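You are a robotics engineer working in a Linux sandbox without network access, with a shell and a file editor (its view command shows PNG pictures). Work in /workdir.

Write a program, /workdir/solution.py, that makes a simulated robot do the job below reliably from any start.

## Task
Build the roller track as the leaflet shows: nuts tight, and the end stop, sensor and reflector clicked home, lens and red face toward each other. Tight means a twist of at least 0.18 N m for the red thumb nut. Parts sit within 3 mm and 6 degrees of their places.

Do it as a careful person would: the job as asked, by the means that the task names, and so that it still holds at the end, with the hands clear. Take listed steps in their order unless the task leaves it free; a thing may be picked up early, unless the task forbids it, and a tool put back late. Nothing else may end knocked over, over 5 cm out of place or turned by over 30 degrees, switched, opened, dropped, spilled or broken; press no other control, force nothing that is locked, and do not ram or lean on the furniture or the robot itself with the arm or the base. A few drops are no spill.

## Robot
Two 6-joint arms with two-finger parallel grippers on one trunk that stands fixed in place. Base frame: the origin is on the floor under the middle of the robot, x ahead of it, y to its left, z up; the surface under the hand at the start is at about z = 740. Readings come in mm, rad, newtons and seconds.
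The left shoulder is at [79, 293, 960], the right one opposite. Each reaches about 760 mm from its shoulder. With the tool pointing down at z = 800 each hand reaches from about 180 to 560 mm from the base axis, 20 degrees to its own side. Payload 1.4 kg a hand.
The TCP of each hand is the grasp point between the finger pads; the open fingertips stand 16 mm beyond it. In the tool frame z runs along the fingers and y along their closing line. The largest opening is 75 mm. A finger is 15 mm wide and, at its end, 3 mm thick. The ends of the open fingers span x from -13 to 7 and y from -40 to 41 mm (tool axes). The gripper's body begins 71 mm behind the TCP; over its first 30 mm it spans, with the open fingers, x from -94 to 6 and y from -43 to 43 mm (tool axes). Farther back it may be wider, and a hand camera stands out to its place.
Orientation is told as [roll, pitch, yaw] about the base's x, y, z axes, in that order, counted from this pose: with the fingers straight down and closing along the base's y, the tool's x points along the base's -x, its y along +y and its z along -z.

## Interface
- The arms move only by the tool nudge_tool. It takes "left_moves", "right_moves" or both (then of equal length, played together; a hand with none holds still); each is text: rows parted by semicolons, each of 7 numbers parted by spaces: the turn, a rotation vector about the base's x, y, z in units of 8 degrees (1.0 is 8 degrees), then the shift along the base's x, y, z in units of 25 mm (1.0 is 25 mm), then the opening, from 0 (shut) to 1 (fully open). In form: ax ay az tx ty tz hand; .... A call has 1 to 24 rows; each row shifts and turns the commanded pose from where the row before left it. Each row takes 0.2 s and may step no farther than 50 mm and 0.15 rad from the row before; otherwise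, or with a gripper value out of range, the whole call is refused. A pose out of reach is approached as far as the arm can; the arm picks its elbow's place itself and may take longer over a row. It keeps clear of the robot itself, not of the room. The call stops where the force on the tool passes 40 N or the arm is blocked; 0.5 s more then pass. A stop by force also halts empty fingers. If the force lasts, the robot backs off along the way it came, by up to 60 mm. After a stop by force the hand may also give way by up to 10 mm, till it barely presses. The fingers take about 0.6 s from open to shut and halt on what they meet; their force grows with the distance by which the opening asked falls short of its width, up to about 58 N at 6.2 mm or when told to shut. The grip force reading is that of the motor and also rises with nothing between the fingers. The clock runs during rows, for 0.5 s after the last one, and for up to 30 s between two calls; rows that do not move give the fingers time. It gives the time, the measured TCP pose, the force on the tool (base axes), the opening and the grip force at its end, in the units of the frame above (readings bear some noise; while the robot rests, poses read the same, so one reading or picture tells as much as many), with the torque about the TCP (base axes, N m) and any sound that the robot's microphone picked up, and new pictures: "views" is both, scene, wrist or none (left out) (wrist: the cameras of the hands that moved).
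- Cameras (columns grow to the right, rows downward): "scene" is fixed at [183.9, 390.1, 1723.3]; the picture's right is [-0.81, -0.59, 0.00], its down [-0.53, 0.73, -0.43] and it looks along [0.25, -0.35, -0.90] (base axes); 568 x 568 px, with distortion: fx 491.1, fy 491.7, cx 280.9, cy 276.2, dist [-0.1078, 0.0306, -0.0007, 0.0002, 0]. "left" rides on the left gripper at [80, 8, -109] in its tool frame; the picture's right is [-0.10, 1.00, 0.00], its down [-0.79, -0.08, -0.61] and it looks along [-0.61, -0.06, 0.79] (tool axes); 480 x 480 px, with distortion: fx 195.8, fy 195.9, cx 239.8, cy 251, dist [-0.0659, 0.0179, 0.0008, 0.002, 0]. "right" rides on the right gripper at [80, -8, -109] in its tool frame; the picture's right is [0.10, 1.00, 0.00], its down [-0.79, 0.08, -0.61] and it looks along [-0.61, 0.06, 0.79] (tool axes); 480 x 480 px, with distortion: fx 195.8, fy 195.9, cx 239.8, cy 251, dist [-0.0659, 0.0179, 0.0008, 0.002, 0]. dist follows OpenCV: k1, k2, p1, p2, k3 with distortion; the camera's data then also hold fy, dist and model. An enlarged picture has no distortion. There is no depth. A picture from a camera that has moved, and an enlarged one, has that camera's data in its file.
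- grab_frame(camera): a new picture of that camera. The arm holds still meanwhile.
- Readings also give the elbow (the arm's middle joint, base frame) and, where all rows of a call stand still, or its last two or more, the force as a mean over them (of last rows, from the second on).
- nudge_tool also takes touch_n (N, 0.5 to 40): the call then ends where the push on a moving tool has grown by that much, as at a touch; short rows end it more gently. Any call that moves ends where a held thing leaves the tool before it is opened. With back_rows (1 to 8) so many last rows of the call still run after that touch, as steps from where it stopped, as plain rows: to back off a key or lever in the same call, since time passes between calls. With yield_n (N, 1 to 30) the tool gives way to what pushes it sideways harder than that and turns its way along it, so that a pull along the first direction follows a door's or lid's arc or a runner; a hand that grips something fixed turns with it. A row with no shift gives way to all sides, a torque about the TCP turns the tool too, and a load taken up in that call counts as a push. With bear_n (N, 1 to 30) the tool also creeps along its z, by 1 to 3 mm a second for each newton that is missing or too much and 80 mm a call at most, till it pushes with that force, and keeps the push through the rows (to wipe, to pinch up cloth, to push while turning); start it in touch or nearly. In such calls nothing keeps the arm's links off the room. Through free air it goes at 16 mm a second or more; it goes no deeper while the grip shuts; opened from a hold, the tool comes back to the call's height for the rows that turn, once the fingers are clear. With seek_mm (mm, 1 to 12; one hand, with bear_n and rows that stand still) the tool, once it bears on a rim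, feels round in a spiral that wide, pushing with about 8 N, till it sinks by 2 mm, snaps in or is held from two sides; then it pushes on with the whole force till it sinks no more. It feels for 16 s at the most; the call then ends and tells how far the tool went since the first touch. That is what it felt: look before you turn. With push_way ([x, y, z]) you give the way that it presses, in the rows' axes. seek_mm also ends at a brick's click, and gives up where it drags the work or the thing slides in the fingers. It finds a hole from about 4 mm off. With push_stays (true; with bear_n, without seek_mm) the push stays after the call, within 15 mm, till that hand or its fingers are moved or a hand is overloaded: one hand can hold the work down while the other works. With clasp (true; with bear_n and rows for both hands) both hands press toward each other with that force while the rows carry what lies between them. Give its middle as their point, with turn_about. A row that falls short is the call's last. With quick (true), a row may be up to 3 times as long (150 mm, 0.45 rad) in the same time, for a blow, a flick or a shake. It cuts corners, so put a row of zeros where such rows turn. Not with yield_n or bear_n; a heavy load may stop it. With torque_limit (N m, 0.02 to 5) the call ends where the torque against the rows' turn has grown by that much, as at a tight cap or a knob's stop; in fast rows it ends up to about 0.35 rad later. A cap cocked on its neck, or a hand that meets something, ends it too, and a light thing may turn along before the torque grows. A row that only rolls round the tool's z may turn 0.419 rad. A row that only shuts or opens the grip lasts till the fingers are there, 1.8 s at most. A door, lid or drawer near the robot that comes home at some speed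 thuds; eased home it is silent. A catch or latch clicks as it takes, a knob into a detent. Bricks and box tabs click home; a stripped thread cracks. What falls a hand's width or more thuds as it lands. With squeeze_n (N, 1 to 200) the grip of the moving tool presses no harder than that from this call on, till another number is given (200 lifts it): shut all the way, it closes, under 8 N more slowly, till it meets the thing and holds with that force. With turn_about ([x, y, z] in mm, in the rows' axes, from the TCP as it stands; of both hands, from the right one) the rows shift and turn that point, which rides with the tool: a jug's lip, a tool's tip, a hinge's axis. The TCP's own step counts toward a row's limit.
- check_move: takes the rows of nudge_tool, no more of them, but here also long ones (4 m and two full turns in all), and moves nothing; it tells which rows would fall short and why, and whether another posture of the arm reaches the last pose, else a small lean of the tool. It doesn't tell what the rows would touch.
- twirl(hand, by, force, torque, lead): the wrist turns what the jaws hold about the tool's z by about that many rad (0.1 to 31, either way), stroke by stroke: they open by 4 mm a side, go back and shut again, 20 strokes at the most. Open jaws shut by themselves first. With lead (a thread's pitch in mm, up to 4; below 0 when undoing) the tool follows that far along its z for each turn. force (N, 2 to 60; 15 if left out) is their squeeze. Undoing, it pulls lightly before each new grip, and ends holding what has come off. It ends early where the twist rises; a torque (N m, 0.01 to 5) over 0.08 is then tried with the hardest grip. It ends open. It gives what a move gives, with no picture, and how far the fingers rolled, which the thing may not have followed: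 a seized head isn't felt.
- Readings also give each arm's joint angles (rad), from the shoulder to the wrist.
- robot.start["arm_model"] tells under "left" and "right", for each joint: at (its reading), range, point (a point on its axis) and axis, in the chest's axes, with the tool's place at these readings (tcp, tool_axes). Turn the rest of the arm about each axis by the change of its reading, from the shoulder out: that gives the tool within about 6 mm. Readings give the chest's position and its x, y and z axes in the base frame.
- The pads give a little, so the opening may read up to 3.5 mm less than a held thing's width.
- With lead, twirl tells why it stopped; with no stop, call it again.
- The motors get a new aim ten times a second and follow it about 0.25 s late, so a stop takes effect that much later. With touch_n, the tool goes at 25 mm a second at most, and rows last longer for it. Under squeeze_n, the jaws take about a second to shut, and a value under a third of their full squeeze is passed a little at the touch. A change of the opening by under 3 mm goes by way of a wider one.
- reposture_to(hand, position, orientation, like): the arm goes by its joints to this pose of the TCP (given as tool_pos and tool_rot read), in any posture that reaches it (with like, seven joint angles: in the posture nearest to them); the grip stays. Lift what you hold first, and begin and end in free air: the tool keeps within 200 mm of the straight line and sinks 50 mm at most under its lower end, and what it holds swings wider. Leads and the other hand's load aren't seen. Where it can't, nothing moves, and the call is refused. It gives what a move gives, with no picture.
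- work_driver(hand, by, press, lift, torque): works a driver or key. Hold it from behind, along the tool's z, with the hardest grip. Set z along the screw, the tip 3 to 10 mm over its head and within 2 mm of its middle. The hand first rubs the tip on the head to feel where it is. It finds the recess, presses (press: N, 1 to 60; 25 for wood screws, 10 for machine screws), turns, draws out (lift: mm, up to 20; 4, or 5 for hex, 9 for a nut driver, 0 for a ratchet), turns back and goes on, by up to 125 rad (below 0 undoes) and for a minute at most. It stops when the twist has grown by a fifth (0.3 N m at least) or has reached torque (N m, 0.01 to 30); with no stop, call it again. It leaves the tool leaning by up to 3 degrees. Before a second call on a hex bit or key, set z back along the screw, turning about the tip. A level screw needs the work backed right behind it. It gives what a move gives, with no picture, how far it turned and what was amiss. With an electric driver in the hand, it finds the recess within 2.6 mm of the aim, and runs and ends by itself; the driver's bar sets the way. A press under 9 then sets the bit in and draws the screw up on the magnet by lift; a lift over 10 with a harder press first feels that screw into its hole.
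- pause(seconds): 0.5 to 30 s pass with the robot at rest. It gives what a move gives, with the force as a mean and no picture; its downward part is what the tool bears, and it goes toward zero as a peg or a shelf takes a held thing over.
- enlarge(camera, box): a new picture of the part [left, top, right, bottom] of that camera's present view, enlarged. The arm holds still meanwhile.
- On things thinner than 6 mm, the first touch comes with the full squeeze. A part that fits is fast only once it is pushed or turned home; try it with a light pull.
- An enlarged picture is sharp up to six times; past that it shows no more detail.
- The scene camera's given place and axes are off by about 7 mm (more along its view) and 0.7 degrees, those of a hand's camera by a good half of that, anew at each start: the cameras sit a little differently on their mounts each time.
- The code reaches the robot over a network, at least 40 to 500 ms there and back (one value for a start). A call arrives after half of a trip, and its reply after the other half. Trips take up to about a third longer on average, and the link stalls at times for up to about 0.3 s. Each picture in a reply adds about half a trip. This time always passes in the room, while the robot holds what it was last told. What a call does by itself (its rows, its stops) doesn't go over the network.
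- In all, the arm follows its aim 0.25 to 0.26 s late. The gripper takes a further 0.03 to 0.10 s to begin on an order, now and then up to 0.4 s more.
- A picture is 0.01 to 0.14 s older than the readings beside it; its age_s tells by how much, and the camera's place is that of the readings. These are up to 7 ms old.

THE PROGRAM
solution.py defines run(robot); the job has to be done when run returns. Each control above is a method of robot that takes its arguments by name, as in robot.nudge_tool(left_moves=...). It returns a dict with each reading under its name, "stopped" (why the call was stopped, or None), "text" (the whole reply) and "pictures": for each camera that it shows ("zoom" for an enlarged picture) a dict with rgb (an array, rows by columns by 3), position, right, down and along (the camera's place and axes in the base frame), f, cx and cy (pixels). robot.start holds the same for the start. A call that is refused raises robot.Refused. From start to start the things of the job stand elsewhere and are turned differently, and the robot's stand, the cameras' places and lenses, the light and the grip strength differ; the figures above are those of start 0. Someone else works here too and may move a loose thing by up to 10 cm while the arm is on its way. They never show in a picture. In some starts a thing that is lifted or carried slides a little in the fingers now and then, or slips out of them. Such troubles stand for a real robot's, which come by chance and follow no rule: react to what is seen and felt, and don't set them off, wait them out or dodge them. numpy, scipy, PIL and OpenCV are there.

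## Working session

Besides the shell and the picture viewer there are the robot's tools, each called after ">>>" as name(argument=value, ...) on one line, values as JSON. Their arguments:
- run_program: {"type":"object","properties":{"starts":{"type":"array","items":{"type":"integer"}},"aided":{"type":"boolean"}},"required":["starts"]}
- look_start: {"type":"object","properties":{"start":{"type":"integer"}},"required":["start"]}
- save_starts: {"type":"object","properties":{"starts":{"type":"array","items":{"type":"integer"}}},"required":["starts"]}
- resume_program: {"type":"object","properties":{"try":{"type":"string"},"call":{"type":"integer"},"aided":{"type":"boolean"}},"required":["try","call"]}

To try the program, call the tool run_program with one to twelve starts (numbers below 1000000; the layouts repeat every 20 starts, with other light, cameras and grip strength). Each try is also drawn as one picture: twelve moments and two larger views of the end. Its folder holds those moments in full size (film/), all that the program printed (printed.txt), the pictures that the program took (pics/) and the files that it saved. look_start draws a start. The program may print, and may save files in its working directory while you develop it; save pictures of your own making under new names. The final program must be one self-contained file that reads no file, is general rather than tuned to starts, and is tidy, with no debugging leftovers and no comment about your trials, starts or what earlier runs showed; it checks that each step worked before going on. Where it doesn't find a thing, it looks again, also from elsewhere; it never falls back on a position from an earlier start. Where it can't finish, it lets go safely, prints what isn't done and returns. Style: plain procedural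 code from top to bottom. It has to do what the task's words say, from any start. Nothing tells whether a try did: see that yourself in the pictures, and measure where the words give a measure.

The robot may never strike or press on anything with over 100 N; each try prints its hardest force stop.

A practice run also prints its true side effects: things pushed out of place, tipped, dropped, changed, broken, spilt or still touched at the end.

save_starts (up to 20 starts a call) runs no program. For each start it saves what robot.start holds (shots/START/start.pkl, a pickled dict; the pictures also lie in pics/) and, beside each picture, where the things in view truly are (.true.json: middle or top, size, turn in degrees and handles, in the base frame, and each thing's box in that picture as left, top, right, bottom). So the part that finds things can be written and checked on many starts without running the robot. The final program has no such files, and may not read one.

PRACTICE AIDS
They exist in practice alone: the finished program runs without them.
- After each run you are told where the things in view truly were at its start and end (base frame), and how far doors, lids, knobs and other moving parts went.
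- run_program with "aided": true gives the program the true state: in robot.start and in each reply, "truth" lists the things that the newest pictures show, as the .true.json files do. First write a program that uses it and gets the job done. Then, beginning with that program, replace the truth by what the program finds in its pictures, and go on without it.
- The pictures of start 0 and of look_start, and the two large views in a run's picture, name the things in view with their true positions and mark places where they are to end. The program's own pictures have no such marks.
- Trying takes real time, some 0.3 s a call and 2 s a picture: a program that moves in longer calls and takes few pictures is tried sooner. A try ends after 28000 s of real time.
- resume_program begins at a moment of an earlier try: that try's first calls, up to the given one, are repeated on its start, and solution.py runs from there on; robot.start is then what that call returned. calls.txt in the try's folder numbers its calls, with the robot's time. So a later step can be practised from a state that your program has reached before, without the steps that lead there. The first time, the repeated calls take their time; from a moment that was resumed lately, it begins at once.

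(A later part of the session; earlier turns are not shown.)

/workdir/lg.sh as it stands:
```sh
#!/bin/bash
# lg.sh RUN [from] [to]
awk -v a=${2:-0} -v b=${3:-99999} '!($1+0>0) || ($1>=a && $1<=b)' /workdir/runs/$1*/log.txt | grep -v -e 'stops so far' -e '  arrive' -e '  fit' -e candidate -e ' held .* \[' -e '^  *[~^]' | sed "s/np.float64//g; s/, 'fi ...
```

```bash
cd /workdir && grep -n "CHECKPOINT" runs/035_start70/log.txt | tail -5; W=200 ./lg.sh 035_start70 1130 1261 | grep -v -E " (guess|touch|turned) |reposture" | tail -70
```

```text
2405:1151 1851.9 CHECKPOINT nut 4 fitted resume at 1150
2437:1167 1877.2 CHECKPOINT stop held resume at 1166
2513:1188 1895.5 CHECKPOINT stop fitted resume at 1187
2562:1215 1954.9 CHECKPOINT sensor held resume at 1214
2636:1234 1971.9 CHECKPOINT sensor fitted resume at 1233
1151 1851.9 TIGHT nut 4 [[-0.06, 0.05, 0.25]]
1151 1851.9 CHECKPOINT nut 4 fitted resume at 1150
1151 1851.9 take right stop {pitch: 10, width: 8, opening: 22.0, loose: 22} [510.85, -343.92, 746.53] 0.02
1158 1862.7 miss stop [0.41, -1.15, -0.26, -0.01, 0.0, 0.0]
1159 1863.9 width stop 7.0
1165 1871.2 lookout left [484.3, 23.21, 893.96] [79.19, 295.54, 123.62]
1167 1877.2 CHECKPOINT stop held resume at 1166
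1173 1881.8 line stop 16.5 [[0.86, -3.34, -1.92], [0.81, -3.34, -2.66]]
1178 1885.7 line stop 16.5 [[0.0, 0.34, -1.11], [-0.57, 0.34, -1.07]]
1181 1888.1 pressed stop [[0.35, -0.39, 3.42], [0.27, -0.39, 3.44]] 0
1182 1890.2 CALL nudge_tool {right_moves: 3} -> None | heard: snap [heard]
1184 1890.2 home stop 6 [[0.05, 0.05, -0.08], [0.04, 0.05, -0.17]] [2.7, 1.0, 8.4] True
1188 1895.5 FITTED stop True [[-1.17, 0.54, -1.97], [-0.97, 0.54, -1.87]]
1188 1895.5 CHECKPOINT stop fitted resume at 1187
1198 1923.5 FOUND sensor False [357.5, -297.69, 741.61] [-0.0, -0.0, 1.0]
1201 1931.4 facing sensor [0.56, 0.19, 0.18, 0.41, -0.04, 1.02, 1.02, 0.51, 0.02, 0.56, 0.01, 0.57]
1201 1931.4 take right sensor {pitch: 10, width: 22.8, opening: 36.8, loose: 36.8} [357.62, -298.0, 741.62] 0.05
1206 1939.1 miss sensor [0.37, -0.37, 0.51, 0.0, 0.0, 0.0]
1207 1940.3 width sensor 22.2
1213 1950.6 lookout left [342.43, 119.98, 897.18] [-75.41, 281.44, 154.93]
1215 1954.9 CHECKPOINT sensor held resume at 1214
1219 1957.6 line sensor 16.5 [[-2.15, 0.17, -3.76]]
1224 1961.5 line sensor 16.5 [[-0.05, 0.43, -0.53]]
1227 1964.2 pressed sensor [[-1.07, -0.6, 4.06]] 0
1228 1966.4 CALL nudge_tool {right_moves: 4} -> None | heard: snap [heard]
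1230 1966.4 home sensor 6 [[-1.31, -0.25, -0.2]] [-0.8, 1.7, 8.2] True
1234 1971.9 FITTED sensor True [[-0.32, 0.11, -0.32]]
1234 1971.9 CHECKPOINT sensor fitted resume at 1233
1238 1978.4 facing reflector [0.37, 0.24, 0.08, 0.08, 0.13, 0.4, 0.39, 0.27, 0.4, 0.39, 0.29, 0.32]
1242 1986.5 facing reflector [0.46, 0.46, 0.36, 0.38, 0.43, 0.35, 0.56, 0.79, 0.86, 1.1, 0.94, 0.38]
1242 1986.5 take right reflector {pitch: 0, width: 22.8, opening: 36.8, loose: 36.8} [470.63, -215.32, 746.87] 0.0
1250 1998.9 miss reflector [-1.62, 0.58, -1.96, 0.0, -0.0, -0.01]
1251 2000.0 width reflector 0.0
1261 2020.1 FOUND reflector True [450.39, -148.14, 773.32] [0.1, 0.98, -0.16]
1261 2020.1 TROUBLE the fingers missed the reflector 
1261 2020.1 take right reflector {pitch: 58, width: 10.7, opening: 22.7, loose: 22.7} [450.39, -148.14, 773.32] 0.21
```

```bash
cd /workdir && grep -n "CHECKPOINT" runs/035_start71/log.txt | tail -5; awk '$1>=1140 && $1<=1200' runs/035_start71/log.txt | grep -v -E "stops so far|fit (rail|strip)" | cut -c1-200
```

```text
2194:1028 1687.0 CHECKPOINT stop held resume at 1027
2251:1042 1700.2 CHECKPOINT stop fitted resume at 1041
2279:1057 1732.3 CHECKPOINT sensor held resume at 1056
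2662:1160 1859.9 CHECKPOINT sensor held resume at 1159
3010:1252 1983.2 CHECKPOINT sensor held resume at 1251
1140 1828.4   arrive r push move [  0.  -1. -10.] off [-1.17  0.73  5.1 ] dq [  3  -3 -17  27   0   4] F [2.2 2.9 8.4]
1141 1828.4   fit plate ov491 share 0.97 sup 0.78 n 130 surprise 0.5 slack 0
1141 1828.4   fit sensor ov491 share 0.00 sup 0.00 n 0 surprise 0.0 slack 0
1141 1828.4 held sensor [ 2.64 -1.27 71.3 ] [172.6  -0.3 -87.5]
1142 1828.4   fit plate ov492 share 0.63 sup 0.56 n 156 surprise 0.9 slack 0
1142 1828.4   fit sensor ov492 share 0.79 sup 0.31 n 123 surprise 3.1 slack 0
1142 1828.4 pressed sensor [[-1.18, -1.59, 12.05]] 0
1143 1833.0   arrive r push move [ 4. -3. -4.] off [-2.46  2.21  3.76] dq [  4  -3 -13  20  -9   8] F [-4.5 -1.2  1.7]
1143 1833.0 rubbed sensor [[-0.55, 0.05, 12.28]] 4
1144 1834.5   arrive r push move [-1. -0. -6.] off [0.28 1.09 5.52] dq [ -1  -2 -21  27  -5   3] F [2.4 1.5 7.6]
1145 1834.5   fit plate ov493 share 0.96 sup 0.76 n 134 surprise 0.4 slack 0
1145 1834.5   fit sensor ov493 share 0.00 sup 0.00 n 0 surprise 0.0 slack 0
1145 1834.5 held sensor [ 2.09 -1.35 71.27] [172.6  -0.3 -87.5]
1146 1834.5   fit plate ov494 share 0.63 sup 0.51 n 155 surprise 0.5 slack 0
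1146 1834.5   fit sensor ov494 share 0.80 sup 0.33 n 122 surprise 1.3 slack 0
1146 1834.5 pressed sensor [[-1.23, -0.65, 12.16]] 4
1148 1842.2   arrive r push move [ 5. -4. -4.] off [-3.68  2.72  3.9 ] dq [  4  -4 -11  22 -16   3] F [-3.9 -2.6  1.4]
1148 1842.2 rubbed sensor [[-0.36, 0.14, 12.44]] 6
1149 1843.8   arrive r push move [-1.  0. -6.] off [-0.18  0.64  5.  ] dq [  1  -5 -14  22   0   2] F [2.8 1.9 7.8]
1150 1843.8   fit plate ov495 share 0.95 sup 0.77 n 132 surprise 0.3 slack 0
1150 1843.8   fit sensor ov495 share 0.00 sup 0.00 n 0 surprise 0.0 slack 0
1150 1843.8 held sensor [ 1.96 -1.38 71.34] [172.6  -0.3 -87.5]
1151 1843.8   fit plate ov496 share 0.63 sup 0.51 n 154 surprise 0.5 slack 0
1151 1843.8   fit sensor ov496 share 0.79 sup 0.33 n 121 surprise 2.1 slack 0
1151 1843.8 pressed sensor [[-1.11, -0.44, 12.16]] 6
1152 1846.6   arrive r free move [0. 0. 6.] off [0.46 0.43 0.43] dq [ 0 -1 -1 -1  0  2] F [ 0.7  0.9 -2.6]
1152 1846.6 TROUBLE the sensor does not go in 
1153 1847.6   arrive r push move [0. 0. 0.] off [0.01 0.06 0.16] dq [ 0 -1  0  0  0  0] F [ 0.7  0.8 -1. ]
1154 1849.7   arrive r free move [ 0.  0. 30.] off [ 0.55 -0.05 -0.33] dq [-1  1  0 -2  0 -1] F [-0.2 -0.8 -2.9]
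1155 1854.2   arrive l free move [-41. 326.  73.] off [-3.6   0.87  2.15] dq [ -5 -14   6   4   8   4] F [ 2.   1.6 -0.7]
1156 1855.3   arrive r free move [ -1.  -2. -15.] off [-0.04 -0.01  1.45] dq [ 0 -5  1  0  0  1] F [0.5 0.5 1.3]
1157 1855.3   fit plate ov497 share 0.94 sup 0.76 n 137 surprise 1.7 slack 0
1158 1855.3   fit sensor ov498 share 0.00 sup 0.00 n 0 surprise 0.0 slack 0
1158 1855.3 held sensor [ 1.89 -1.42 71.25] [172.6  -0.4 -87.5]
1158 1855.3 lookout left [343.02, 125.56, 895.38] [-75.41, 281.44, 154.93]
1159 1859.9   arrive l free move [  47. -326.  -67.] off [-2.2  -2.81 -0.95] dq [10  0  4 -6  2  6] F [-1.5 -0.2  1. ]
1160 1859.9   fit plate ov499 share 0.79 sup 0.53 n 121 surprise 0.8 slack 4
1160 1859.9 CHECKPOINT sensor held resume at 1159
1161 1862.0   arrive r free move [  3.  -2. -18.] off [-0.18 -0.83 -2.06] dq [-3  8 -4  4 -3 -1] F [-0.3  0.3  1.1]
1162 1863.0   arrive r free move [1. 1. 2.] off [ 0.01 -1.51 -2.93] dq [-4  6  3 -3 -2 -3] F [ 1.1  0.9 -1.8]
1163 1864.1   arrive r free move [0. 1. 3.] off [-0.48 -0.83 -0.23] dq [  0  -7  12 -10   1   0] F [ 1.3  0.3 -0.6]
1164 1864.1   fit plate ov500 share 0.93 sup 0.55 n 132 surprise 3.4 slack 0
1164 1864.1   fit sensor ov500 share 1.00 sup 0.85 n 9 surprise 5.3 slack 10
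1164 1864.1 held sensor [ 1.86 -1.42 71.25] [172.6  -0.4 -87.5]
1165 1864.1   fit plate ov501 share 0.60 sup 0.44 n 148 surprise 2.2 slack 0
1165 1864.1   fit sensor ov501 share 0.72 sup 0.30 n 139 surprise 2.0 slack 0
1165 1864.1 line sensor 16.5 [[2.98, 0.79, -0.4]]
1166 1866.6   arrive r free move [-1.  2. -0.] off [ 0.28 -0.04  0.39] dq [ 0  0 -2  1  2  5] F [ 2.2  2.7 -0.4]
1167 1866.6   fit plate ov502 share 0.93 sup 0.52 n 134 surprise 0.4 slack 0
1167 1866.6   fit sensor ov502 share 0.00 sup 0.00 n 0 surprise 0.0 slack 0
1167 1866.6 held sensor [ 1.85 -1.42 71.26] [172.6  -0.4 -87.5]
1168 1866.6   fit plate ov503 share 0.59 sup 0.43 n 148 surprise 0.6 slack 0
1168 1866.6   fit sensor ov503 share 0.74 sup 0.32 n 135 surprise 5.9 slack 0
1168 1866.6 line sensor 16.5 [[1.57, -0.52, -0.22]]
1169 1869.4   arrive r free move [ 0.  1. -0.] off [0.46 0.47 0.55] dq [ 0 -2  0 -2 -1  0] F [ 2.3  2.  -0.6]
1170 1870.4   arrive r free move [-1. -0. -0.] off [0.11 0.08 0.05] dq [0 0 0 0 0 0] F [2.1 0.5 0. ]
1171 1871.4   arrive r free move [-0. -0. -0.] off [0.1 0.  0. ] dq [ 0  0  0  0  0 -2] F [ 1.9  0.3 -1.1]
1172 1871.4   fit plate ov504 share 0.92 sup 0.61 n 131 surprise 0.7 slack 0
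1172 1871.4   fit sensor ov504 share 0.92 sup 0.59 n 12 surprise 7.4 slack 0
1172 1871.4 held sensor [ 7.1  -1.43 72.49] [172.8  -0.3 -87.5]
1173 1871.4   fit plate ov505 share 0.60 sup 0.43 n 147 surprise 4.7 slack 0
1173 1871.4   fit sensor ov505 share 0.82 sup 0.41 n 131 surprise 11.4 slack 0
1173 1871.4 line sensor 16.5 [[3.31, 0.23, -1.52]]
1174 1873.7   arrive r free move [-0.  2.  2.] off [1.61 0.19 1.17] dq [ 0 -3  0 -4  5 -2] F [ 2.2  2.4 -1.3]
1175 1874.8   arrive r free move [-2. -0. -0.] off [-0.26  0.69  0.58] dq [ 0 -2  0  0 -5 -1] F [ 3.5  2.7 -1.1]
1176 1875.8   arrive r free move [ 0. -1. -3.] off [0.39 1.05 1.91] dq [ 0 -7  2 -4 -3  5] F [-1.4 -0.7  1.3]
1177 1875.8   fit plate ov506 share 0.95 sup 0.61 n 132 surprise 0.6 slack 0
1177 1875.8   fit sensor ov506 share 0.88 sup 0.55 n 8 surprise 4.2 slack 4
1177 1875.8 held sensor [ 7.11 -1.39 72.83] [172.6  -0.3 -87.5]
1178 1875.8   fit plate ov507 share 0.58 sup 0.41 n 144 surprise 3.4 slack 0
1178 1875.8   fit sensor ov507 share 0.81 sup 0.32 n 139 surprise 10.0 slack 0
1178 1875.8 line sensor 16.5 [[-1.34, 0.05, 1.02]]
1179 1879.1   arrive r push move [ -1.   2. -11.] off [-1.2   0.12  2.85] dq [ 1 -8  0  7 -1  5] F [-2.4 -2.7  4.4]
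1180 1879.1   fit plate ov508 share 0.93 sup 0.65 n 137 surprise 0.4 slack 0
1180 1879.1   fit sensor ov508 share 0.75 sup 0.45 n 8 surprise 0.3 slack 0
1180 1879.1 held sensor [ 7.16 -1.36 72.99] [172.3  -0.3 -87.5]
1181 1879.1   fit plate ov509 share 0.62 sup 0.50 n 157 surprise 6.2 slack 0
1181 1879.1   fit sensor ov509 share 0.81 sup 0.35 n 116 surprise 35.3 slack 0
1181 1879.1 pressed sensor [[-3.3, -0.95, 12.51]] 0
1182 1883.8   arrive r push move [ 4. -5. -4.] off [-2.54  3.86  4.19] dq [  5  -7  -8  12 -16   4] F [-3.8 -1.6  3.6]
1182 1883.8 rubbed sensor [[-2.9, 0.09, 12.76]] 4
1183 1885.4   arrive r push move [-1. -2. -6.] off [-0.35  2.44  5.62] dq [  4  -8 -12  15  -2   6] F [3.  2.5 9.4]
1184 1885.4   fit plate ov510 share 0.95 sup 0.60 n 134 surprise 0.9 slack 0
1184 1885.4   fit sensor ov510 share 0.00 sup 0.00 n 0 surprise 0.0 slack 0
1184 1885.4 held sensor [ 3.4  -1.6  70.28] [172.4  -0.3 -87.4]
1185 1885.4   fit plate ov511 share 0.64 sup 0.52 n 154 surprise 0.3 slack 0
1185 1885.4   fit sensor ov511 share 0.76 sup 0.30 n 119 surprise 4.5 slack 0
1185 1885.4 pressed sensor [[-4.52, -0.6, 12.88]] 4
1187 1893.2   arrive r push move [ 6. -7. -4.] off [-3.49  5.64  4.75] dq [  8 -10  -6   9 -19   4] F [-3.9 -1.2  2.6]
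1187 1893.2 rubbed sensor [[-4.06, 0.88, 13.37]] 6
1188 1894.8   arrive r push move [-2. -3. -7.] off [-0.11  3.09  6.05] dq [  6 -14  -4   5   0   2] F [-0.9 -0.6  7.7]
1189 1894.8   fit plate ov512 share 0.93 sup 0.58 n 135 surprise 0.6 slack 0
1189 1894.8   fit sensor ov512 share 0.00 sup 0.13 n 8 surprise 0.3 slack 0
1189 1894.8 held sensor [ 2.27 -1.65 70.28] [172.8  -0.3 -87.4]
1190 1894.8   fit plate ov513 share 0.61 sup 0.51 n 158 surprise 0.2 slack 0
1190 1894.8   fit sensor ov513 share 0.73 sup 0.31 n 122 surprise 2.4 slack 0
1190 1894.8 pressed sensor [[-4.67, -0.02, 13.03]] 6
1191 1897.3   arrive r free move [-0. -0.  5.] off [-1.59 -1.67  0.12] dq [ 0 -5  8  1  0  0] F [ 0.5  0.  -3. ]
1192 1898.3   arrive r free move [ 1. -2.  0.] off [0.28 0.77 0.64] dq [ 0 -1 -1  0 -3 -3] F [ 0.2 -0.8 -2.3]
1193 1899.3   arrive r free move [-0. -1. -3.] off [0.78 0.08 0.8 ] dq [ 0 -1 -2  1  2 -4] F [-2.4 -3.5 -0.3]
1194 1899.3   fit plate ov514 share 0.98 sup 0.83 n 128 surprise 1.4 slack 0
1194 1899.3   fit sensor ov514 share 0.00 sup 0.00 n 0 surprise 0.0 slack 0
1194 1899.3 held sensor [ 1.75 -1.69 70.22] [172.9  -0.3 -87.4]
1195 1899.3   fit plate ov515 share 0.60 sup 0.45 n 151 surprise 0.2 slack 0
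1195 1899.3   fit sensor ov515 share 0.75 sup 0.32 n 132 surprise 6.0 slack 0
1195 1899.3 line sensor 16.5 [[0.6, 0.06, -0.7]]
1196 1902.6   arrive r push move [ 1. -0. -9.] off [-1.38 -0.05  5.72] dq [  3 -12  -5  19   1   1] F [-0.8 -0.3  7.6]
1197 1902.6   fit plate ov516 share 0.96 sup 0.70 n 130 surprise 0.5 slack 0
1197 1902.6   fit sensor ov516 share 0.00 sup 0.00 n 0 surprise 0.0 slack 0
1197 1902.6 held sensor [ 1.71 -1.67 70.71] [172.8  -0.3 -87.4]
1198 1902.6   fit plate ov517 share 0.63 sup 0.52 n 153 surprise 0.9 slack 0
1198 1902.6   fit sensor ov517 share 0.76 sup 0.31 n 123 surprise 1.8 slack 0
1198 1902.6 pressed sensor [[-0.16, -1.2, 13.14]] 0
1199 1907.2   arrive r push move [ 5. -2. -5.] off [-3.19  1.47  4.89] dq [  5 -14   0  12  -8   6] F [-3.5 -1.8  3.6]
1199 1907.2 rubbed sensor [[-0.07, -0.28, 13.43]] 4
1200 1908.9   arrive r push move [-0.  0. -7.] off [-0.76  0.27  6.55] dq [  3 -12  -9  21   4   6] F [-0.6  0.2  8. ]
```

```bash
cd /workdir && cat src/g_survey.py
```

```text
# ---------------------------------------------------------------- finding things

MAP_X, MAP_Y, MAP_CELL = np.arange(240, 1000, 2.5), np.arange(-760, 760, 2.5), 2.5
SURVEY = ((372, 270, 1075, 0, 20, 0), (400, 190, 980, -40, 5, -25), (450, 170, 920, -5, 30, -50), (350, 180, 930, -25, 30, 25),
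          (480, 290, 960, -25, 0, -70), (460, 380, 980, -10, 25, 30), (380, 440, 990, 5, 15, -15))


# For each kind: the colours and the height of its top, that top's size, and the turns to try.
KINDS = {'plate': ((GREY,), 12, (339, 215), (0, 180)),
         'holder': ((WOOD,), 6, (190, 70), (0, 180)),
         'cradle': ((WOOD, ORANGE, GREY), 20, (256, 124), (0, 180)),
         'rail': ((BLUE,), 22, (280, 18), (0,)),
         'strip': ((YELLOW,), 8, (280, 17), (0,)),
         'nut': ((RED,), 10, (24, 24), (0,)),
         'steel': ((GREY,), 9, (104, 16), (0,)),
         'orange': ((ORANGE,), 9, (104, 18), (0,)),
         'stop': ((BLACK,), 50, (50, 10), (0,)),
         'reflector': ((BLACK, RED), 66, (23, 12), (0, 180)),
         'sensor': ((YELLOW,), 66, (22, 22), (0, 30, 60))}
ROLLERS = ('steel', 'orange')
MODELS = {'plate': plate_model(), 'holder': holder_model(), 'cradle': cradle_model(), 'rail': rail_model(),
          'strip': strip_model(), 'nut': nut_model(), 'sensor': sensor_model(), 'stop': stop_model(),
          'reflector': reflector_model(), 'steel': roller_model(GREY), 'orange': roller_model(ORANGE)}
STANDS = ('plate', 'holder', 'cradle')
LOOSE = ('rail 1', 'rail 2', 'strip 1', 'strip 2', 'sensor', 'nut 1', 'nut 2', 'nut 3', 'nut 4')


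def kind_of(name):
    return name.split()[0]


def riders(name):
    return [thing for thing in things() if frames[thing]['parent'] == name]


def hit_mask(view, bodies):
    """A coarse mask of the pixels that show these bodies."""
    grid = np.stack(np.meshgrid(*(np.arange(2, size, 5) for size in view['size'])), -1)
    hits = cast_rays(rays(view, grid).reshape(-1, 3), bodies)[3].reshape(grid.shape[:2]) >= 0
    return cv2.resize(hits.astype(np.uint8), tuple(view['size'].tolist()))


def unhidden(view):
    """A mask of the pixels that no arm hides."""
    if 'unhidden' not in view:
        view['unhidden'] = 1 - cv2.dilate(hit_mask(view, view['bodies']), np.ones((11, 11)))
    return view['unhidden']


def covered(view, pieces):
    """A mask of the pixels within the outlines of pieces, each of which is a frame and points of it."""
    mask = np.zeros(view['light'].shape, np.uint8)
    for name, points in pieces:
        pixels = pixels_of(view, name, points)
        if len(pixels):
            outline = cv2.convexHull(np.round(pixels).astype(np.int32))
            cv2.fillConvexPoly(mask, outline, 1)
            cv2.polylines(mask, [outline], True, 1, 5)
    return mask


def evidence(view, colours):
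    """A map of how much a view shows these colours, and a mask of where no arm or known thing accounts for them."""
    maps, pieces = {colour: view['maps'][colour] for colour in colours}, []
    for thing in things():
        model, stand = frames[thing]['model'], frames[thing]['parent']
        if thing == 'plate':
            pieces += [(thing, solid['corners']) for solid in model['solids'][1:]]
        elif model['colours'] & set(colours) and (stand not in ('cradle', 'holder') or frames[stand]['model']):
            pieces.append((thing, model['points'][::3]))
    if GREY in colours and 'plate' in things():    # on the plate, steel shows by its shading alone
        points = MODELS['plate']['points']
        plate = covered(view, [('plate', points[points[:, 2] == PLATE_TOP])])
        shading = ramp(cv2.morphologyEx(view['light'], cv2.MORPH_GRADIENT, np.ones((5, 5))), 0.06, 0.15)
        table = hit_mask(view, [(frames['table']['model'], relative('table', view['frame']))])
        bars = covered(view, [(bar, frames[bar]['model']['points'][::3]) for bar in things('rail') + things('strip')])
        maps[GREY] = maps[GREY] * (cv2.erode(table & 1 - plate, np.ones((7, 7))) + shading * cv2.erode(plate & 1 - bars, np.ones((15, 15))))
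    return np.max(list(maps.values()), axis=0).astype(np.float32), (unhidden(view) * (1 - covered(view, pieces))).astype(np.float32)


def top_view(views, colours, height):
    """A map of how much the views agree to see these colours at a height above the table."""
    cells = np.stack([*np.meshgrid(MAP_X[::4], MAP_Y[::4], indexing='ij'), np.zeros((len(MAP_X) // 4, len(MAP_Y) // 4))], -1)
    cells += (1.5 * MAP_CELL, 1.5 * MAP_CELL, where('table')[2, 3] + height)
    total, weights = 0, 0
    for view in views:
        camera = where(view['frame'])
        seen = apply(inverse(camera), cells)
        pixels = project(view, seen)
        usable = inside(view, pixels, 2) & (seen[..., 2] > 0.4 * np.linalg.norm(seen, axis=2))
        sharpness = ((camera[2, 3] - cells[..., 2]) / (seen ** 2).sum(2) * 300) ** 2
        weight = cv2.erode(usable.astype(np.uint8), np.ones((3, 3))) * np.minimum(sharpness, 0.6)
        weight, pixels = (cv2.resize(a.astype(np.float32), None, fx=4, fy=4) for a in (weight, pixels))
        shown, open_to_view = evidence(view, colours)
        weight = weight * lookup(open_to_view, pixels)
        total = total + weight * lookup(shown, pixels)
        weights = weights + weight
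    return total / (weights + 0.02)


def map_cells(T, length, width):
    """The cells of the map within a rectangle round the pose T."""
    x, y = MAP_X[:, None] - T[0, 3], MAP_Y[None] - T[1, 3]
    return (np.abs(x * T[0, 0] + y * T[1, 0]) < length / 2) & (np.abs(x * T[0, 1] + y * T[1, 1]) < width / 2)


def best_rectangle(image, length, width, rim):
    """The score and pose of the rectangle that is fullest inside and emptiest round its rim."""
    best = 0.0, np.eye(4)
    half = int(np.hypot(length / 2 + rim, width / 2 + rim) / MAP_CELL) + 1
    x, y = MAP_CELL * np.mgrid[-half:half + 1, -half:half + 1]
    for yaw in np.arange(0, 180, 3 if length > 5 * width else 6 if length > width else 180):
        c, s = rot_z(yaw)[:2, 0]
        outside = np.maximum(np.abs(x * c + y * s) - length / 2, np.abs(y * c - x * s) - width / 2)
        core, ring = ramp(outside, 1.5, -1.5), (outside > 2) & (outside < rim)
        score = cv2.filter2D(image, -1, (core / core.sum() - ring / ring.sum()).astype(np.float32), borderType=cv2.BORDER_CONSTANT)
        i, j = np.unravel_index(score.argmax(), score.shape)
        if score[i, j] > best[0]:
            best = score[i, j], shift(MAP_X[i], MAP_Y[j]) @ rot_z(yaw)
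    return best


def best_views(views, name, count, points=None):
    """Those views that show a thing, or these points of a frame, largest."""
    points, sizes = (frames[name]['model']['points'] if points is None else points)[::5], []
    for view in views:
        pixels = pixels_of(view, name, points)
        pixels = pixels[inside(view, pixels)]
        shown = lookup(unhidden(view), pixels[None]).sum() / len(points) if len(pixels) else 0
        eye = where(view['frame'])[:3, 3] - apply(where(name), points).mean(0)
        sizes.append(shown * eye[2] / (eye @ eye))
    return [views[k] for k in np.argsort(sizes)[::-1][:count] if sizes[k] > max(sizes) / count]


def agreement(views, names, marks=0.0):
    """How much of the things' outlines their best views confirm; holes and marks count by the weight marks."""
    fits = [try_fit(view, name) for name in names for view in best_views(views, name, 3)]
    found = np.array([mark for fit in fits for mark in fit['marks']])
    share = sum(fit['share'] * fit['count'] for fit in fits) / (5 + sum(fit['count'] for fit in fits))
    return share + marks * (found - 0.5).sum() / (len(found) + 5)


def lay(name, pose):
    """Enters a thing as lying on the table, roughly at this pose."""
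    put(name, 'table', pose, LYING, MODELS[kind_of(name)])
    if name == 'plate':
        doubt(name, (15, 15, 0, 0, 0, 0.06))
    if name == 'sensor':
        doubt(name, (0, 0, 3, 0, 0, 0.2))
    if name == 'holder' and 'stop' not in frames:
        put('stop', name, shift(65, 0, 6) @ rot_z(90), (0.5, 0.5, 0.3, 0.02, 0.02, 0.02), MODELS['stop'])
        put('reflector', name, shift(-70, 0, 6) @ rot_z(-90), (0.5, 0.5, 0.3, 0.02, 0.02, 0.04), MODELS['reflector'])


def find(name, views, near=None):
    """Looks for a thing on the table, anywhere or near a place, and measures it in the views."""
    colours, height, (length, width), turns = KINDS[kind_of(name)]
    if name in frames:
        frames[name]['model'] = None
    image = top_view(views, colours, height)
    if near is not None:
        image *= map_cells(near, length + 260, length + 260)
    note('map', name, image)
    for _ in range(3):
        score, pose = best_rectangle(image, length, width, 8 + width / 6)
        if score < 0.15:
            break
        pose, scores = shift(0, 0, height * (kind_of(name) in ROLLERS)) @ pose, []
        for turn in turns:
            lay(name, pose @ rot_z(turn))
            scores.append(agreement(views, [name] + riders(name)))
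        note('candidate', name, score, pose, scores)
        if max(scores) > 0.5:
            lay(name, pose @ rot_z(turns[np.argmax(scores)]))
            for thing in [name] + riders(name):
                for view in best_views(views, thing, 14 if thing == 'plate' else 6):
                    measure(view, thing, view['frame'])
            return True
        frames[name]['model'] = None
        image *= ~map_cells(pose, length, width + 10)
    return False


def on_the_table(points, margin):
    """Which of these points are over the table, and so far from its edges."""
    planes = frames['table']['model']['solids'][0]['planes']
    sides = planes[np.abs(planes[:, 2]) < 0.5]
    return (apply(inverse(where('table')), points) @ sides[:, :3].T + sides[:, 3]).max(-1) < -margin


def float_of(points):
    """How high the lowest of these points (or of each set of them) in the table's frame is above table or plate."""
    on_plate = np.all(np.abs(apply(relative('table', 'plate'), points)[..., :2]) < (165, 103), axis=-1)
    return (points[..., 2] - PLATE_TOP * on_plate).min(-1)


def poses_within(views, name, seed):
    """Poses of a thing round a seed, lying any way, that keep it within its colours in all these views; the best first."""
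    model, (_, height, (length, _), _) = MODELS[kind_of(name)], KINDS[kind_of(name)]
    middle = height * UP * (kind_of(name) not in ROLLERS)
    points = model['points'][::len(model['points']) // 40] - middle
    points = np.vstack([points, points[::2] / 2])
    radii = np.sqrt(np.mean(points ** 2, axis=0) @ (1 - np.eye(3)))
    cameras, outsides = [relative('table', view['frame']) for view in views], []
    for view in views:
        shown, open_to_view = evidence(view, model['colours'] - {MARK})
        mask = (shown * open_to_view > 0.5).astype(np.uint8)
        outside = cv2.distanceTransform(1 - mask, cv2.DIST_L2, 3) - cv2.distanceTransform(mask, cv2.DIST_L2, 3)
        outsides.append(np.sqrt(np.maximum(np.where(open_to_view, outside, np.minimum(outside, 2)), -2) + 4))

    def misfit(turns, places):
        placed = np.einsum('nij,pj->npi', turns, points) + places[:, None]
        outside = [lookup(image, project(view, apply(T, placed))).mean(1) for view, image, T in zip(views, outsides, cameras)]
        lowest = float_of(placed)
        return np.mean(outside, axis=0) + 0.05 * np.maximum(-lowest, 0) + 0.003 * lowest - 0.6 * np.abs(turns[:, 2]).max(1) ** 2

    random, count = np.random.default_rng(0), 80 if length > 100 else 200
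    rolled = [(seed @ rot_x(roll))[:3, :3] for roll in np.linspace(0, 360, count)]
    turns = np.array(rolled) if length > 100 else Rotation.from_quat(random.normal(size=(count, 4))).as_matrix()
    places, misfits = np.tile(seed[:3, 3], (count, 1)), np.full(count, np.inf)
    for step in np.geomspace(6, 0.4, 400):
        twists = random.normal(0, np.minimum(step / radii, 0.15), (count, 3))
        tried = turns @ Rotation.from_rotvec(twists).as_matrix(), random.normal(places, step)
        scores = misfit(*tried)
        better = scores < misfits
        turns[better], places[better], misfits[better] = tried[0][better], tried[1][better], scores[better]
    poses = np.tile(np.eye(4), (count, 1, 1))
    poses[:, :3, :3], poses[:, :3, 3] = turns, places - turns @ middle
    return [most_upright(name, pose) for pose in poses[np.argsort(misfits)]]


def most_upright(name, pose):
    """Of the poses in which a thing looks the same, the one that is nearest to upright."""
    if kind_of(name) in ROLLERS:
        return pose @ spin(0, np.arctan2(-pose[2, 1], pose[2, 2]))
    if kind_of(name) == 'nut':
        return pose @ spin(2, np.arctan2(pose[2, 1], pose[2, 0]) - np.pi / 2)
    if kind_of(name) in ('strip', 'stop') and pose[2, 2] < 0:
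        return pose @ shift(0, 0, MODELS[kind_of(name)]['solids'][0]['corners'][:, 2].max()) @ rot_x(180)
    return pose


def supposing(name, pose, views):
    """How likely a thing lies near this pose, and the pose that the views give it then; the belief stays as it was."""
    model = MODELS[kind_of(name)]
    for _ in range(2):
        kept = [(entry, dict(entry)) for entry in (*frames.values(), *arms.values(), session)]
        session['cov'] = session['cov'].copy()
        put(name, 'table', pose, TUMBLED, model)
        for view in views:
            fit = try_fit(view, name)
            absorb(relative_slopes(name, view['frame']), fit['information'], fit['pull'])
        score, pose = agreement(views, [name], 0.25), frames[name]['pose']
        for entry, before in kept:
            entry.update(before)
    lowest = float_of(apply(pose, model['points']))
    return score - 0.2 * ramp(lowest, -1.5, -6) - 0.08 * ramp(lowest, 1.5, 5) + 0.06 * ramp(pose[2, 2], 0.9, 1), pose


def place_found(name, pose):
    """Enters a part as lying flat on the table, or else as resting on whatever is nearest of table, plate and stands."""
    pose, model = most_upright(name, pose), MODELS[kind_of(name)]
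    level = 9 * (kind_of(name) in ROLLERS)
    if pose[2, 2] > 0.98 and abs(pose[2, 3] - level) < 3 and apply(pose, model['points'])[:, 2].max() < model['points'][:, 2].max() + level + 4:
        lay(name, shift(*pose[:2, 3], level) @ rot_z(yaw_of(pose)))
        return
    put(name, 'table', pose, TUMBLED, model)
    for stand in ('plate', 'cradle') if kind_of(name) == 'steel' else ():
        if np.all(np.abs(relative(name, stand)[:2, 3]) < np.array(KINDS[stand][2]) / 2):
            tie(name, stand)


def find_tumbled(name, views, near=None):
    """Looks for a part that may lie any way up and on top of other things, and measures it in the views."""
    colours, _, (length, width), _ = KINDS[kind_of(name)]
    frames[name]['model'], guesses = None, [(0.5, None, None)]
    cells = np.stack(np.meshgrid(MAP_X, MAP_Y, [TABLE], indexing='ij'), -1)[:, :, 0]
    area = on_the_table(cells, 0) * (1.0 if near is None else ramp(np.linalg.norm(cells - near[:3, 3], axis=2), length + 300, length / 2 + 60))
    images = {height: top_view(views, colours, height) for height in (8, 20, 32, 46, 62, 80)}
    for _ in range(3):
        seeds = [(*best_rectangle(image * area, length, width, 8 + width / 6), height) for height, image in images.items()]
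        fullness, seed, height = max(seeds, key=lambda seed: seed[0])
        if fullness < 0.15 or max(guess[0] for guess in guesses) > 0.8:
            break
        area = area * ~map_cells(seed, length + 20, width + 20)
        best, tried = best_views(views, 'table', 4, apply(seed, MODELS[kind_of(name)]['points'])), []
        for pose in poses_within(best, name, shift(0, 0, height) @ seed) if len(best) > 1 else ():
            if len(tried) < 7 and all(pose[2, :3] @ T[2, :3] < 0.9 for T in tried):
                tried.append(pose)
                guesses.append((*supposing(name, pose, best), best))
                note('guess', name, fullness, height, pose[:3, 3], pose[2, :3], guesses[-1][0], guesses[-1][1][:3, 3], guesses[-1][1][2, :3])
        if tried and kind_of(name) == 'steel' and tried[0][2, 2] > 0.85:    # among grey things its edges tell little
            guesses.append((0.35 + 0.35 * fullness, tried[0], best))
    _, pose, best = max(guesses, key=lambda guess: guess[0])
    if pose is not None:
        place_found(name, pose)
        for view in best:
            measure(view, name, view['frame'], ())
    return pose is not None


def find_rollers(views):
    """Tells the rollers in the cradle by their colour."""
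    orange = top_view(views, (ORANGE,), 22)
    poses = [shift(x, 0, 20.3) @ rot_z(90) for x in CRADLE_NOTCHES]
    order = np.argsort([-orange[map_cells(where('cradle') @ pose, 80, 10)].mean() for pose in poses])
    names = ['orange 1', 'orange 2'] + [f'steel {k}' for k in range(1, 6)]
    for name, notch in zip(names, order):
        put(name, 'cradle', poses[notch], (0.6, 2, 0.2, 0.003, 0.001, 0.01), MODELS[kind_of(name)])
    for name in names:
        for view in best_views(views, name, 2):
            measure(view, name, view['frame'])


def find_table(views):
    green = cv2.morphologyEx((top_view(views, (GREEN,), 0) > 0.6).astype(np.uint8), cv2.MORPH_OPEN, np.ones((7, 7)))
    outline = max(cv2.findContours(green, cv2.RETR_EXTERNAL, cv2.CHAIN_APPROX_SIMPLE)[0], key=cv2.contourArea)
    frames['table']['model'] = table_model(cv2.boxPoints(cv2.minAreaRect(outline))[:, ::-1] * MAP_CELL + (MAP_X[0], MAP_Y[0]))


def survey(hands=HANDS, aside=0):
    """Views of the whole table."""
    views = []
    for x, y, z, heading, pitch, roll in SURVEY:
        follow({hand: route(hand, tool_pose((x - aside, (y + aside) * SIDE[hand], z), heading * SIDE[hand], pitch + aside / 3,
                                            roll * SIDE[hand])) for hand in hands})
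        views += [snap(hand) for hand in hands]
    return views


def overview(target):
    """Views of a place from several sides."""
    hand, poses = viewpoints(target, 3)
    views = []
    for pose in poses:
        travel(hand, pose)
        views.append(snap(hand))
        for stand in [stand for stand in STANDS if stand in things()]:
            measure(views[-1], stand)
    return views


def find_again(name):
    """Looks for a thing at its last place, round there or where it fell, and over the whole table.  Tells whether it has moved."""
    near, seek = session['lost'].setdefault(name, where(name)), find if name in STANDS else find_tumbled
    views = overview(np.r_[near[:2, 3], TABLE + 15])
    moved = name not in things() or sum(bool(measure(view, name, view['frame'], ())) for view in views) < 2
    if moved:
        session['faced'].discard(name)
        if not (seek(name, views, near) or seek(name, survey()) and seek(name, overview(where(name)[:3, 3]), where(name))):
            raise Trouble(f'the {name} is lost')
    del session['lost'][name]
    note('FOUND', name, moved, where(name)[:3, 3], where(name)[2, :3])
    return moved


def find_everything():
    for aside in (0, 30):
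        views = survey(HANDS, aside)
        for view in views[:4]:
            measure_fingers(view)
        if 'plate' in things() or find('plate', views):
            find_table(views)
            for name in ('holder', 'cradle') + LOOSE:
                if name not in things() and find(name, views) and name == 'cradle':
                    find_rollers(views)
        missing = [name for name in STANDS + LOOSE if name not in things()]
        if not missing:
            return
    raise Trouble('not found: ' + ', '.join(missing))
```

```bash
cd /workdir && awk '$1>=1234 && $1<=1256' runs/035_start70/log.txt | grep -v -E "stops so far|guess" | cut -c1-200; echo; awk '$1>=1042 && $1<=1066' runs/035_start71/log.txt | grep -v -E "stops so far|guess" | cut -c1-200
```

```text
1234 1971.9   fit plate ov525 share 0.84 sup 0.82 n 174 surprise 0.8 slack 0
1234 1971.9   fit rail 1 ov525 share 0.00 sup 0.00 n 0 surprise 0.0 slack 0
1234 1971.9   fit rail 2 ov525 share 0.00 sup 0.00 n 0 surprise 0.0 slack 0
1234 1971.9   fit strip 1 ov525 share 0.00 sup 0.00 n 0 surprise 0.0 slack 0
1234 1971.9   fit strip 2 ov525 share 0.99 sup 0.98 n 105 surprise 2.7 slack 0
1234 1971.9   fit sensor ov525 share 0.83 sup 0.53 n 134 surprise 2.7 slack 0
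1234 1971.9 FITTED sensor True [[-0.32, 0.11, -0.32]]
1234 1971.9 CHECKPOINT sensor fitted resume at 1233
1235 1976.0   arrive l free move [-38. 328.  67.] off [4.32 0.01 1.6 ] dq [  5  -1  -5 -11   1  20] F [ 3.1  0.3 -1.3]
1236 1978.4   arrive r free move [  85. -153.  111.] off [0.26 1.17 1.42] dq [ 3 -4  2 -6  2  9] F [-0.8  0.8 -1.7]
1237 1978.4   fit holder ov526 share 0.92 sup 0.78 n 128 surprise 1.0 slack 0
1237 1978.4   fit reflector ov526 share 0.53 sup 0.42 n 15 surprise 0.1 slack 0
1238 1978.4 facing reflector [0.37, 0.24, 0.08, 0.08, 0.13, 0.4, 0.39, 0.27, 0.4, 0.39, 0.29, 0.32]
1238 1978.4   fit reflector ov527 share 0.07 sup 0.04 n 92 surprise 0.9 slack 0
1240 1986.5   arrive r free move [ 2. 19. -4.] off [-0.96 -3.73 -0.1 ] dq [-6 -1  1  7  4 -5] F [-3.7 -1.6 -1.9]
1241 1986.5   fit holder ov528 share 0.94 sup 0.83 n 88 surprise 1.4 slack 0
1241 1986.5   fit reflector ov528 share 0.11 sup 0.06 n 45 surprise 2.8 slack 0
1242 1986.5 facing reflector [0.46, 0.46, 0.36, 0.38, 0.43, 0.35, 0.56, 0.79, 0.86, 1.1, 0.94, 0.38]
1242 1986.5   fit reflector ov529 share 0.07 sup 0.06 n 101 surprise 1.5 slack 0
1242 1986.5 take right reflector {'pitch': 0, 'width': 22.8, 'opening': 36.8, 'loose': 36.8, 'final': True, 'cost': 0.0} [470.63, -215.32, 746.87] 0.0
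1243 1991.6   arrive r free move [ 37. -33. -98.] off [ 2.72 -0.35  1.51] dq [ -1  -8   6 -15   2  -2] F [-5.9 -0.3 -0.5]
1244 1991.6   fit holder ov530 share 0.95 sup 0.85 n 88 surprise 0.9 slack 0
1244 1991.6   fit reflector ov530 share 0.04 sup 0.10 n 23 surprise 1.4 slack 0
1245 1993.8   arrive r free move [ -3.  -0. -37.] off [-1.7  -0.53 -0.85] dq [-3  1  2  4 -5  0] F [0.2 0.  2.2]
1246 1993.8   fit holder ov531 share 0.92 sup 0.82 n 79 surprise 0.1 slack 0
1246 1993.8   fit reflector ov531 share 0.03 sup 0.08 n 39 surprise 0.8 slack 0
1247 1995.9   arrive r free move [  2.   1. -26.] off [-1.21  1.21  0.4 ] dq [ 1  5 -9 14 -5  4] F [0.6 0.3 1.6]
1248 1996.9   arrive r free move [ 1. -1. -0.] off [-2.81  0.83 -1.27] dq [ 0  0  7  2 -8  0] F [-1.  -0.1  0.5]
1249 1997.9   arrive r free move [ 3. -1.  1.] off [ 1.89  0.65 -0.03] dq [ 0  0 -1 -7 -1  0] F [-5.6 -1.9 -1. ]
1250 1998.9   arrive r free move [-2. -1.  0.] off [1.56 0.1  1.5 ] dq [ 1  0 -7  3  2 -4] F [-3.4 -0.4  0.4]
1250 1998.9 miss reflector [-1.62, 0.58, -1.96, 0.0, -0.0, -0.01]
1251 2000.0 width reflector 0.0
1253 2003.2   arrive r free move [-2. -1. 45.] off [ 0.03  0.25 -1.54] dq [-2  9 -8  5 -6 -1] F [-0.4  1.4 -2.3]
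1255 2009.4   arrive r free move [-37.  15.  60.] off [ 0.21 -0.7   0.1 ] dq [ 1  5 -7  8  7 -1] F [4.3 0.9 0.9]
1256 2009.4   fit plate ov532 share 0.89 sup 0.71 n 98 surprise 0.8 slack 0
1256 2009.4   fit holder ov532 share 0.93 sup 0.77 n 110 surprise 0.9 slack 0
1256 2009.4   fit cradle ov532 share 0.00 sup 0.00 n 0 surprise 0.0 slack 0

1042 1700.2   fit plate ov446 share 0.94 sup 0.90 n 16 surprise 0.0 slack 0
1042 1700.2   fit rail 1 ov446 share 0.00 sup 0.00 n 0 surprise 0.0 slack 0
1042 1700.2   fit rail 2 ov446 share 1.00 sup 1.00 n 14 surprise 0.5 slack 0
1042 1700.2   fit strip 1 ov446 share 0.90 sup 0.85 n 59 surprise 0.1 slack 0
1042 1700.2   fit strip 2 ov446 share 0.00 sup 0.00 n 0 surprise 0.0 slack 0
1042 1700.2   fit stop ov446 share 1.00 sup 0.95 n 86 surprise 9.3 slack 0
1042 1700.2 FITTED stop True [[-0.85, 0.61, -1.48], [-0.58, 0.61, -1.38]]
1042 1700.2 CHECKPOINT stop fitted resume at 1041
1042 1700.2 take right sensor {'pitch': 10, 'width': 22.8, 'opening': 36.8, 'loose': 36.8, 'final': True, 'cost': 0.04000000000000001} [529.66, -203.35, 737.91] 0.04
1043 1707.0   arrive l free move [-185.  421.   69.] off [3.66 3.16 1.59] dq [  0   3  -9 -10   5  -1] F [3.5 1.6 1.1]
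1044 1711.4   arrive r free move [ 86. -64.  23.] off [-2.03  1.63 -1.56] dq [  2 -11  27 -17  -4  -2] F [0.7 1.8 1.7]
1045 1711.4   fit sensor ov447 share 0.93 sup 0.86 n 46 surprise 0.1 slack 0
1046 1713.3   arrive r free move [  2.  -1. -33.] off [-1.44 -1.38 -0.6 ] dq [-3  1  0  6 -1  0] F [ 0.5 -0.2  0.8]
1047 1713.3   fit sensor ov448 share 0.82 sup 0.68 n 45 surprise 0.2 slack 0
1048 1715.5   arrive r free move [  1.   1. -27.] off [-1.3  -0.44  0.11] dq [-1 -5  9 -2 -1  1] F [-0.1 -0.9  1.3]
1048 1715.5 miss sensor [-0.44, -1.3, -0.03, 0.0, 0.0, 0.0]
1049 1716.8 width sensor 22.1
1050 1718.8   arrive r free move [ 0.  0. 25.] off [-1.01 -0.19 -1.25] dq [0 3 0 3 0 0] F [-0.9 -0.6 -2.5]
1051 1718.8   fit sensor ov449 share 1.00 sup 1.00 n 38 surprise 1.0 slack 0
1051 1718.8 held sensor [12.14  0.27 69.44] [170.   -0.3 -89.9]
1053 1727.9   arrive r free move [-177.  158.   23.] off [ 1.33 -0.76  0.89] dq [  0   5 -12  13   8  -6] F [1.2 0.8 1.4]
1054 1727.9   fit plate ov450 share 0.98 sup 0.93 n 131 surprise 1.0 slack 0
1055 1727.9   fit rail 1 ov451 share 0.87 sup 0.87 n 39 surprise 2.2 slack 0
1055 1727.9   fit rail 2 ov451 share 0.86 sup 0.79 n 35 surprise 2.4 slack 0
1055 1727.9   fit strip 1 ov451 share 0.95 sup 0.90 n 93 surprise 1.5 slack 0
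1055 1727.9   fit strip 2 ov451 share 1.00 sup 1.00 n 50 surprise 2.0 slack 0
1055 1727.9   fit sensor ov451 share 1.00 sup 1.00 n 17 surprise 0.2 slack 0
1055 1727.9 held sensor [12.18  0.24 69.6 ] [169.9  -0.2 -89.8]
1055 1727.9 lookout left [345.38, 123.9, 894.88] [-75.41, 281.44, 154.93]
1056 1732.3   arrive l free move [  43. -330.  -67.] off [-2.19  3.84 -1.42] dq [-13   5   2  18 -10 -16] F [1.7 1.5 1.4]
1057 1732.3   fit plate ov452 share 0.80 sup 0.50 n 154 surprise 8.7 slack 0
1057 1732.3   fit rail 1 ov452 share 0.96 sup 0.96 n 27 surprise 1.1 slack 0
1057 1732.3   fit rail 2 ov452 share 0.97 sup 0.91 n 59 surprise 2.1 slack 0
1057 1732.3   fit strip 1 ov452 share 0.92 sup 0.78 n 50 surprise 0.7 slack 0
1057 1732.3   fit strip 2 ov452 share 0.99 sup 0.96 n 72 surprise 3.5 slack 0
1057 1732.3 CHECKPOINT sensor held resume at 1056
1058 1734.5   arrive r free move [ -0.   1. -18.] off [ 2.15  0.41 -1.18] dq [ -2  12 -13   5   3   0] F [0.8 0.1 1.6]
1059 1735.5   arrive r free move [-1.  0.  0.] off [-0.79 -0.14 -1.12] dq [ 0  1  4 -3 -3  0] F [0.3 0.1 0.7]
1060 1736.5   arrive r free move [ 1. -0. -0.] off [-1.13 -0.08 -1.57] dq [ 0  0  7 -7 -4  7] F [2.2 3.2 1.1]
1061 1737.5   arrive r free move [ 1. -0.  4.] off [-1.53 -1.22 -2.42] dq [0 5 3 1 0 5] F [ 2.1  2.5 -1.1]
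1062 1737.5   fit plate ov453 share 0.93 sup 0.65 n 135 surprise 0.3 slack 0
1062 1737.5   fit rail 1 ov453 share 0.86 sup 0.85 n 37 surprise 1.6 slack 0
1062 1737.5   fit rail 2 ov453 share 0.76 sup 0.75 n 38 surprise 1.5 slack 0
1062 1737.5   fit strip 1 ov453 share 0.99 sup 0.97 n 91 surprise 1.1 slack 0
1062 1737.5   fit strip 2 ov453 share 1.00 sup 1.00 n 49 surprise 1.8 slack 0
1062 1737.5   fit sensor ov453 share 0.92 sup 0.90 n 13 surprise 0.2 slack 0
1062 1737.5 held sensor [12.27  0.22 69.46] [169.8  -0.2 -89.8]
1063 1737.5   fit plate ov454 share 0.62 sup 0.52 n 149 surprise 1.1 slack 0
1063 1737.5   fit rail 1 ov454 share 0.00 sup 0.00 n 0 surprise 0.0 slack 0
1063 1737.5   fit rail 2 ov454 share 0.28 sup 0.16 n 71 surprise 16.7 slack 0
1063 1737.5   fit strip 1 ov454 share 0.00 sup 0.00 n 0 surprise 0.0 slack 0
1063 1737.5   fit strip 2 ov454 share 0.95 sup 0.72 n 98 surprise 22.7 slack 0
1063 1737.5   fit sensor ov454 share 0.90 sup 0.44 n 122 surprise 57.7 slack 0
1063 1737.5 line sensor 16.5 [[-5.65, -1.36, -1.28]]
1064 1739.8   arrive r free move [ 1. -4.  0.] off [0.6  0.68 1.47] dq [ 0 -6  4 -6  0  1] F [ 1.5  2.6 -0.8]
1065 1740.8   arrive r free move [-1. -1.  0.] off [0.28 0.36 0.1 ] dq [ 0  0  0 -2  0  4] F [ 0.7  1.  -1.8]
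1066 1740.8   fit plate ov455 share 0.95 sup 0.61 n 132 surprise 0.4 slack 0
1066 1740.8   fit rail 1 ov455 share 0.73 sup 0.78 n 11 surprise 1.8 slack 0
1066 1740.8   fit rail 2 ov455 share 0.76 sup 0.77 n 29 surprise 1.0 slack 0
1066 1740.8   fit strip 1 ov455 share 0.90 sup 0.90 n 59 surprise 1.2 slack 0
1066 1740.8   fit strip 2 ov455 share 1.00 sup 1.00 n 45 surprise 2.3 slack 0
1066 1740.8   fit sensor ov455 share 0.00 sup 0.25 n 8 surprise 0.5 slack 0
1066 1740.8 held sensor [ 3.57 -0.04 68.83] [170.2  -0.3 -88.5]
```

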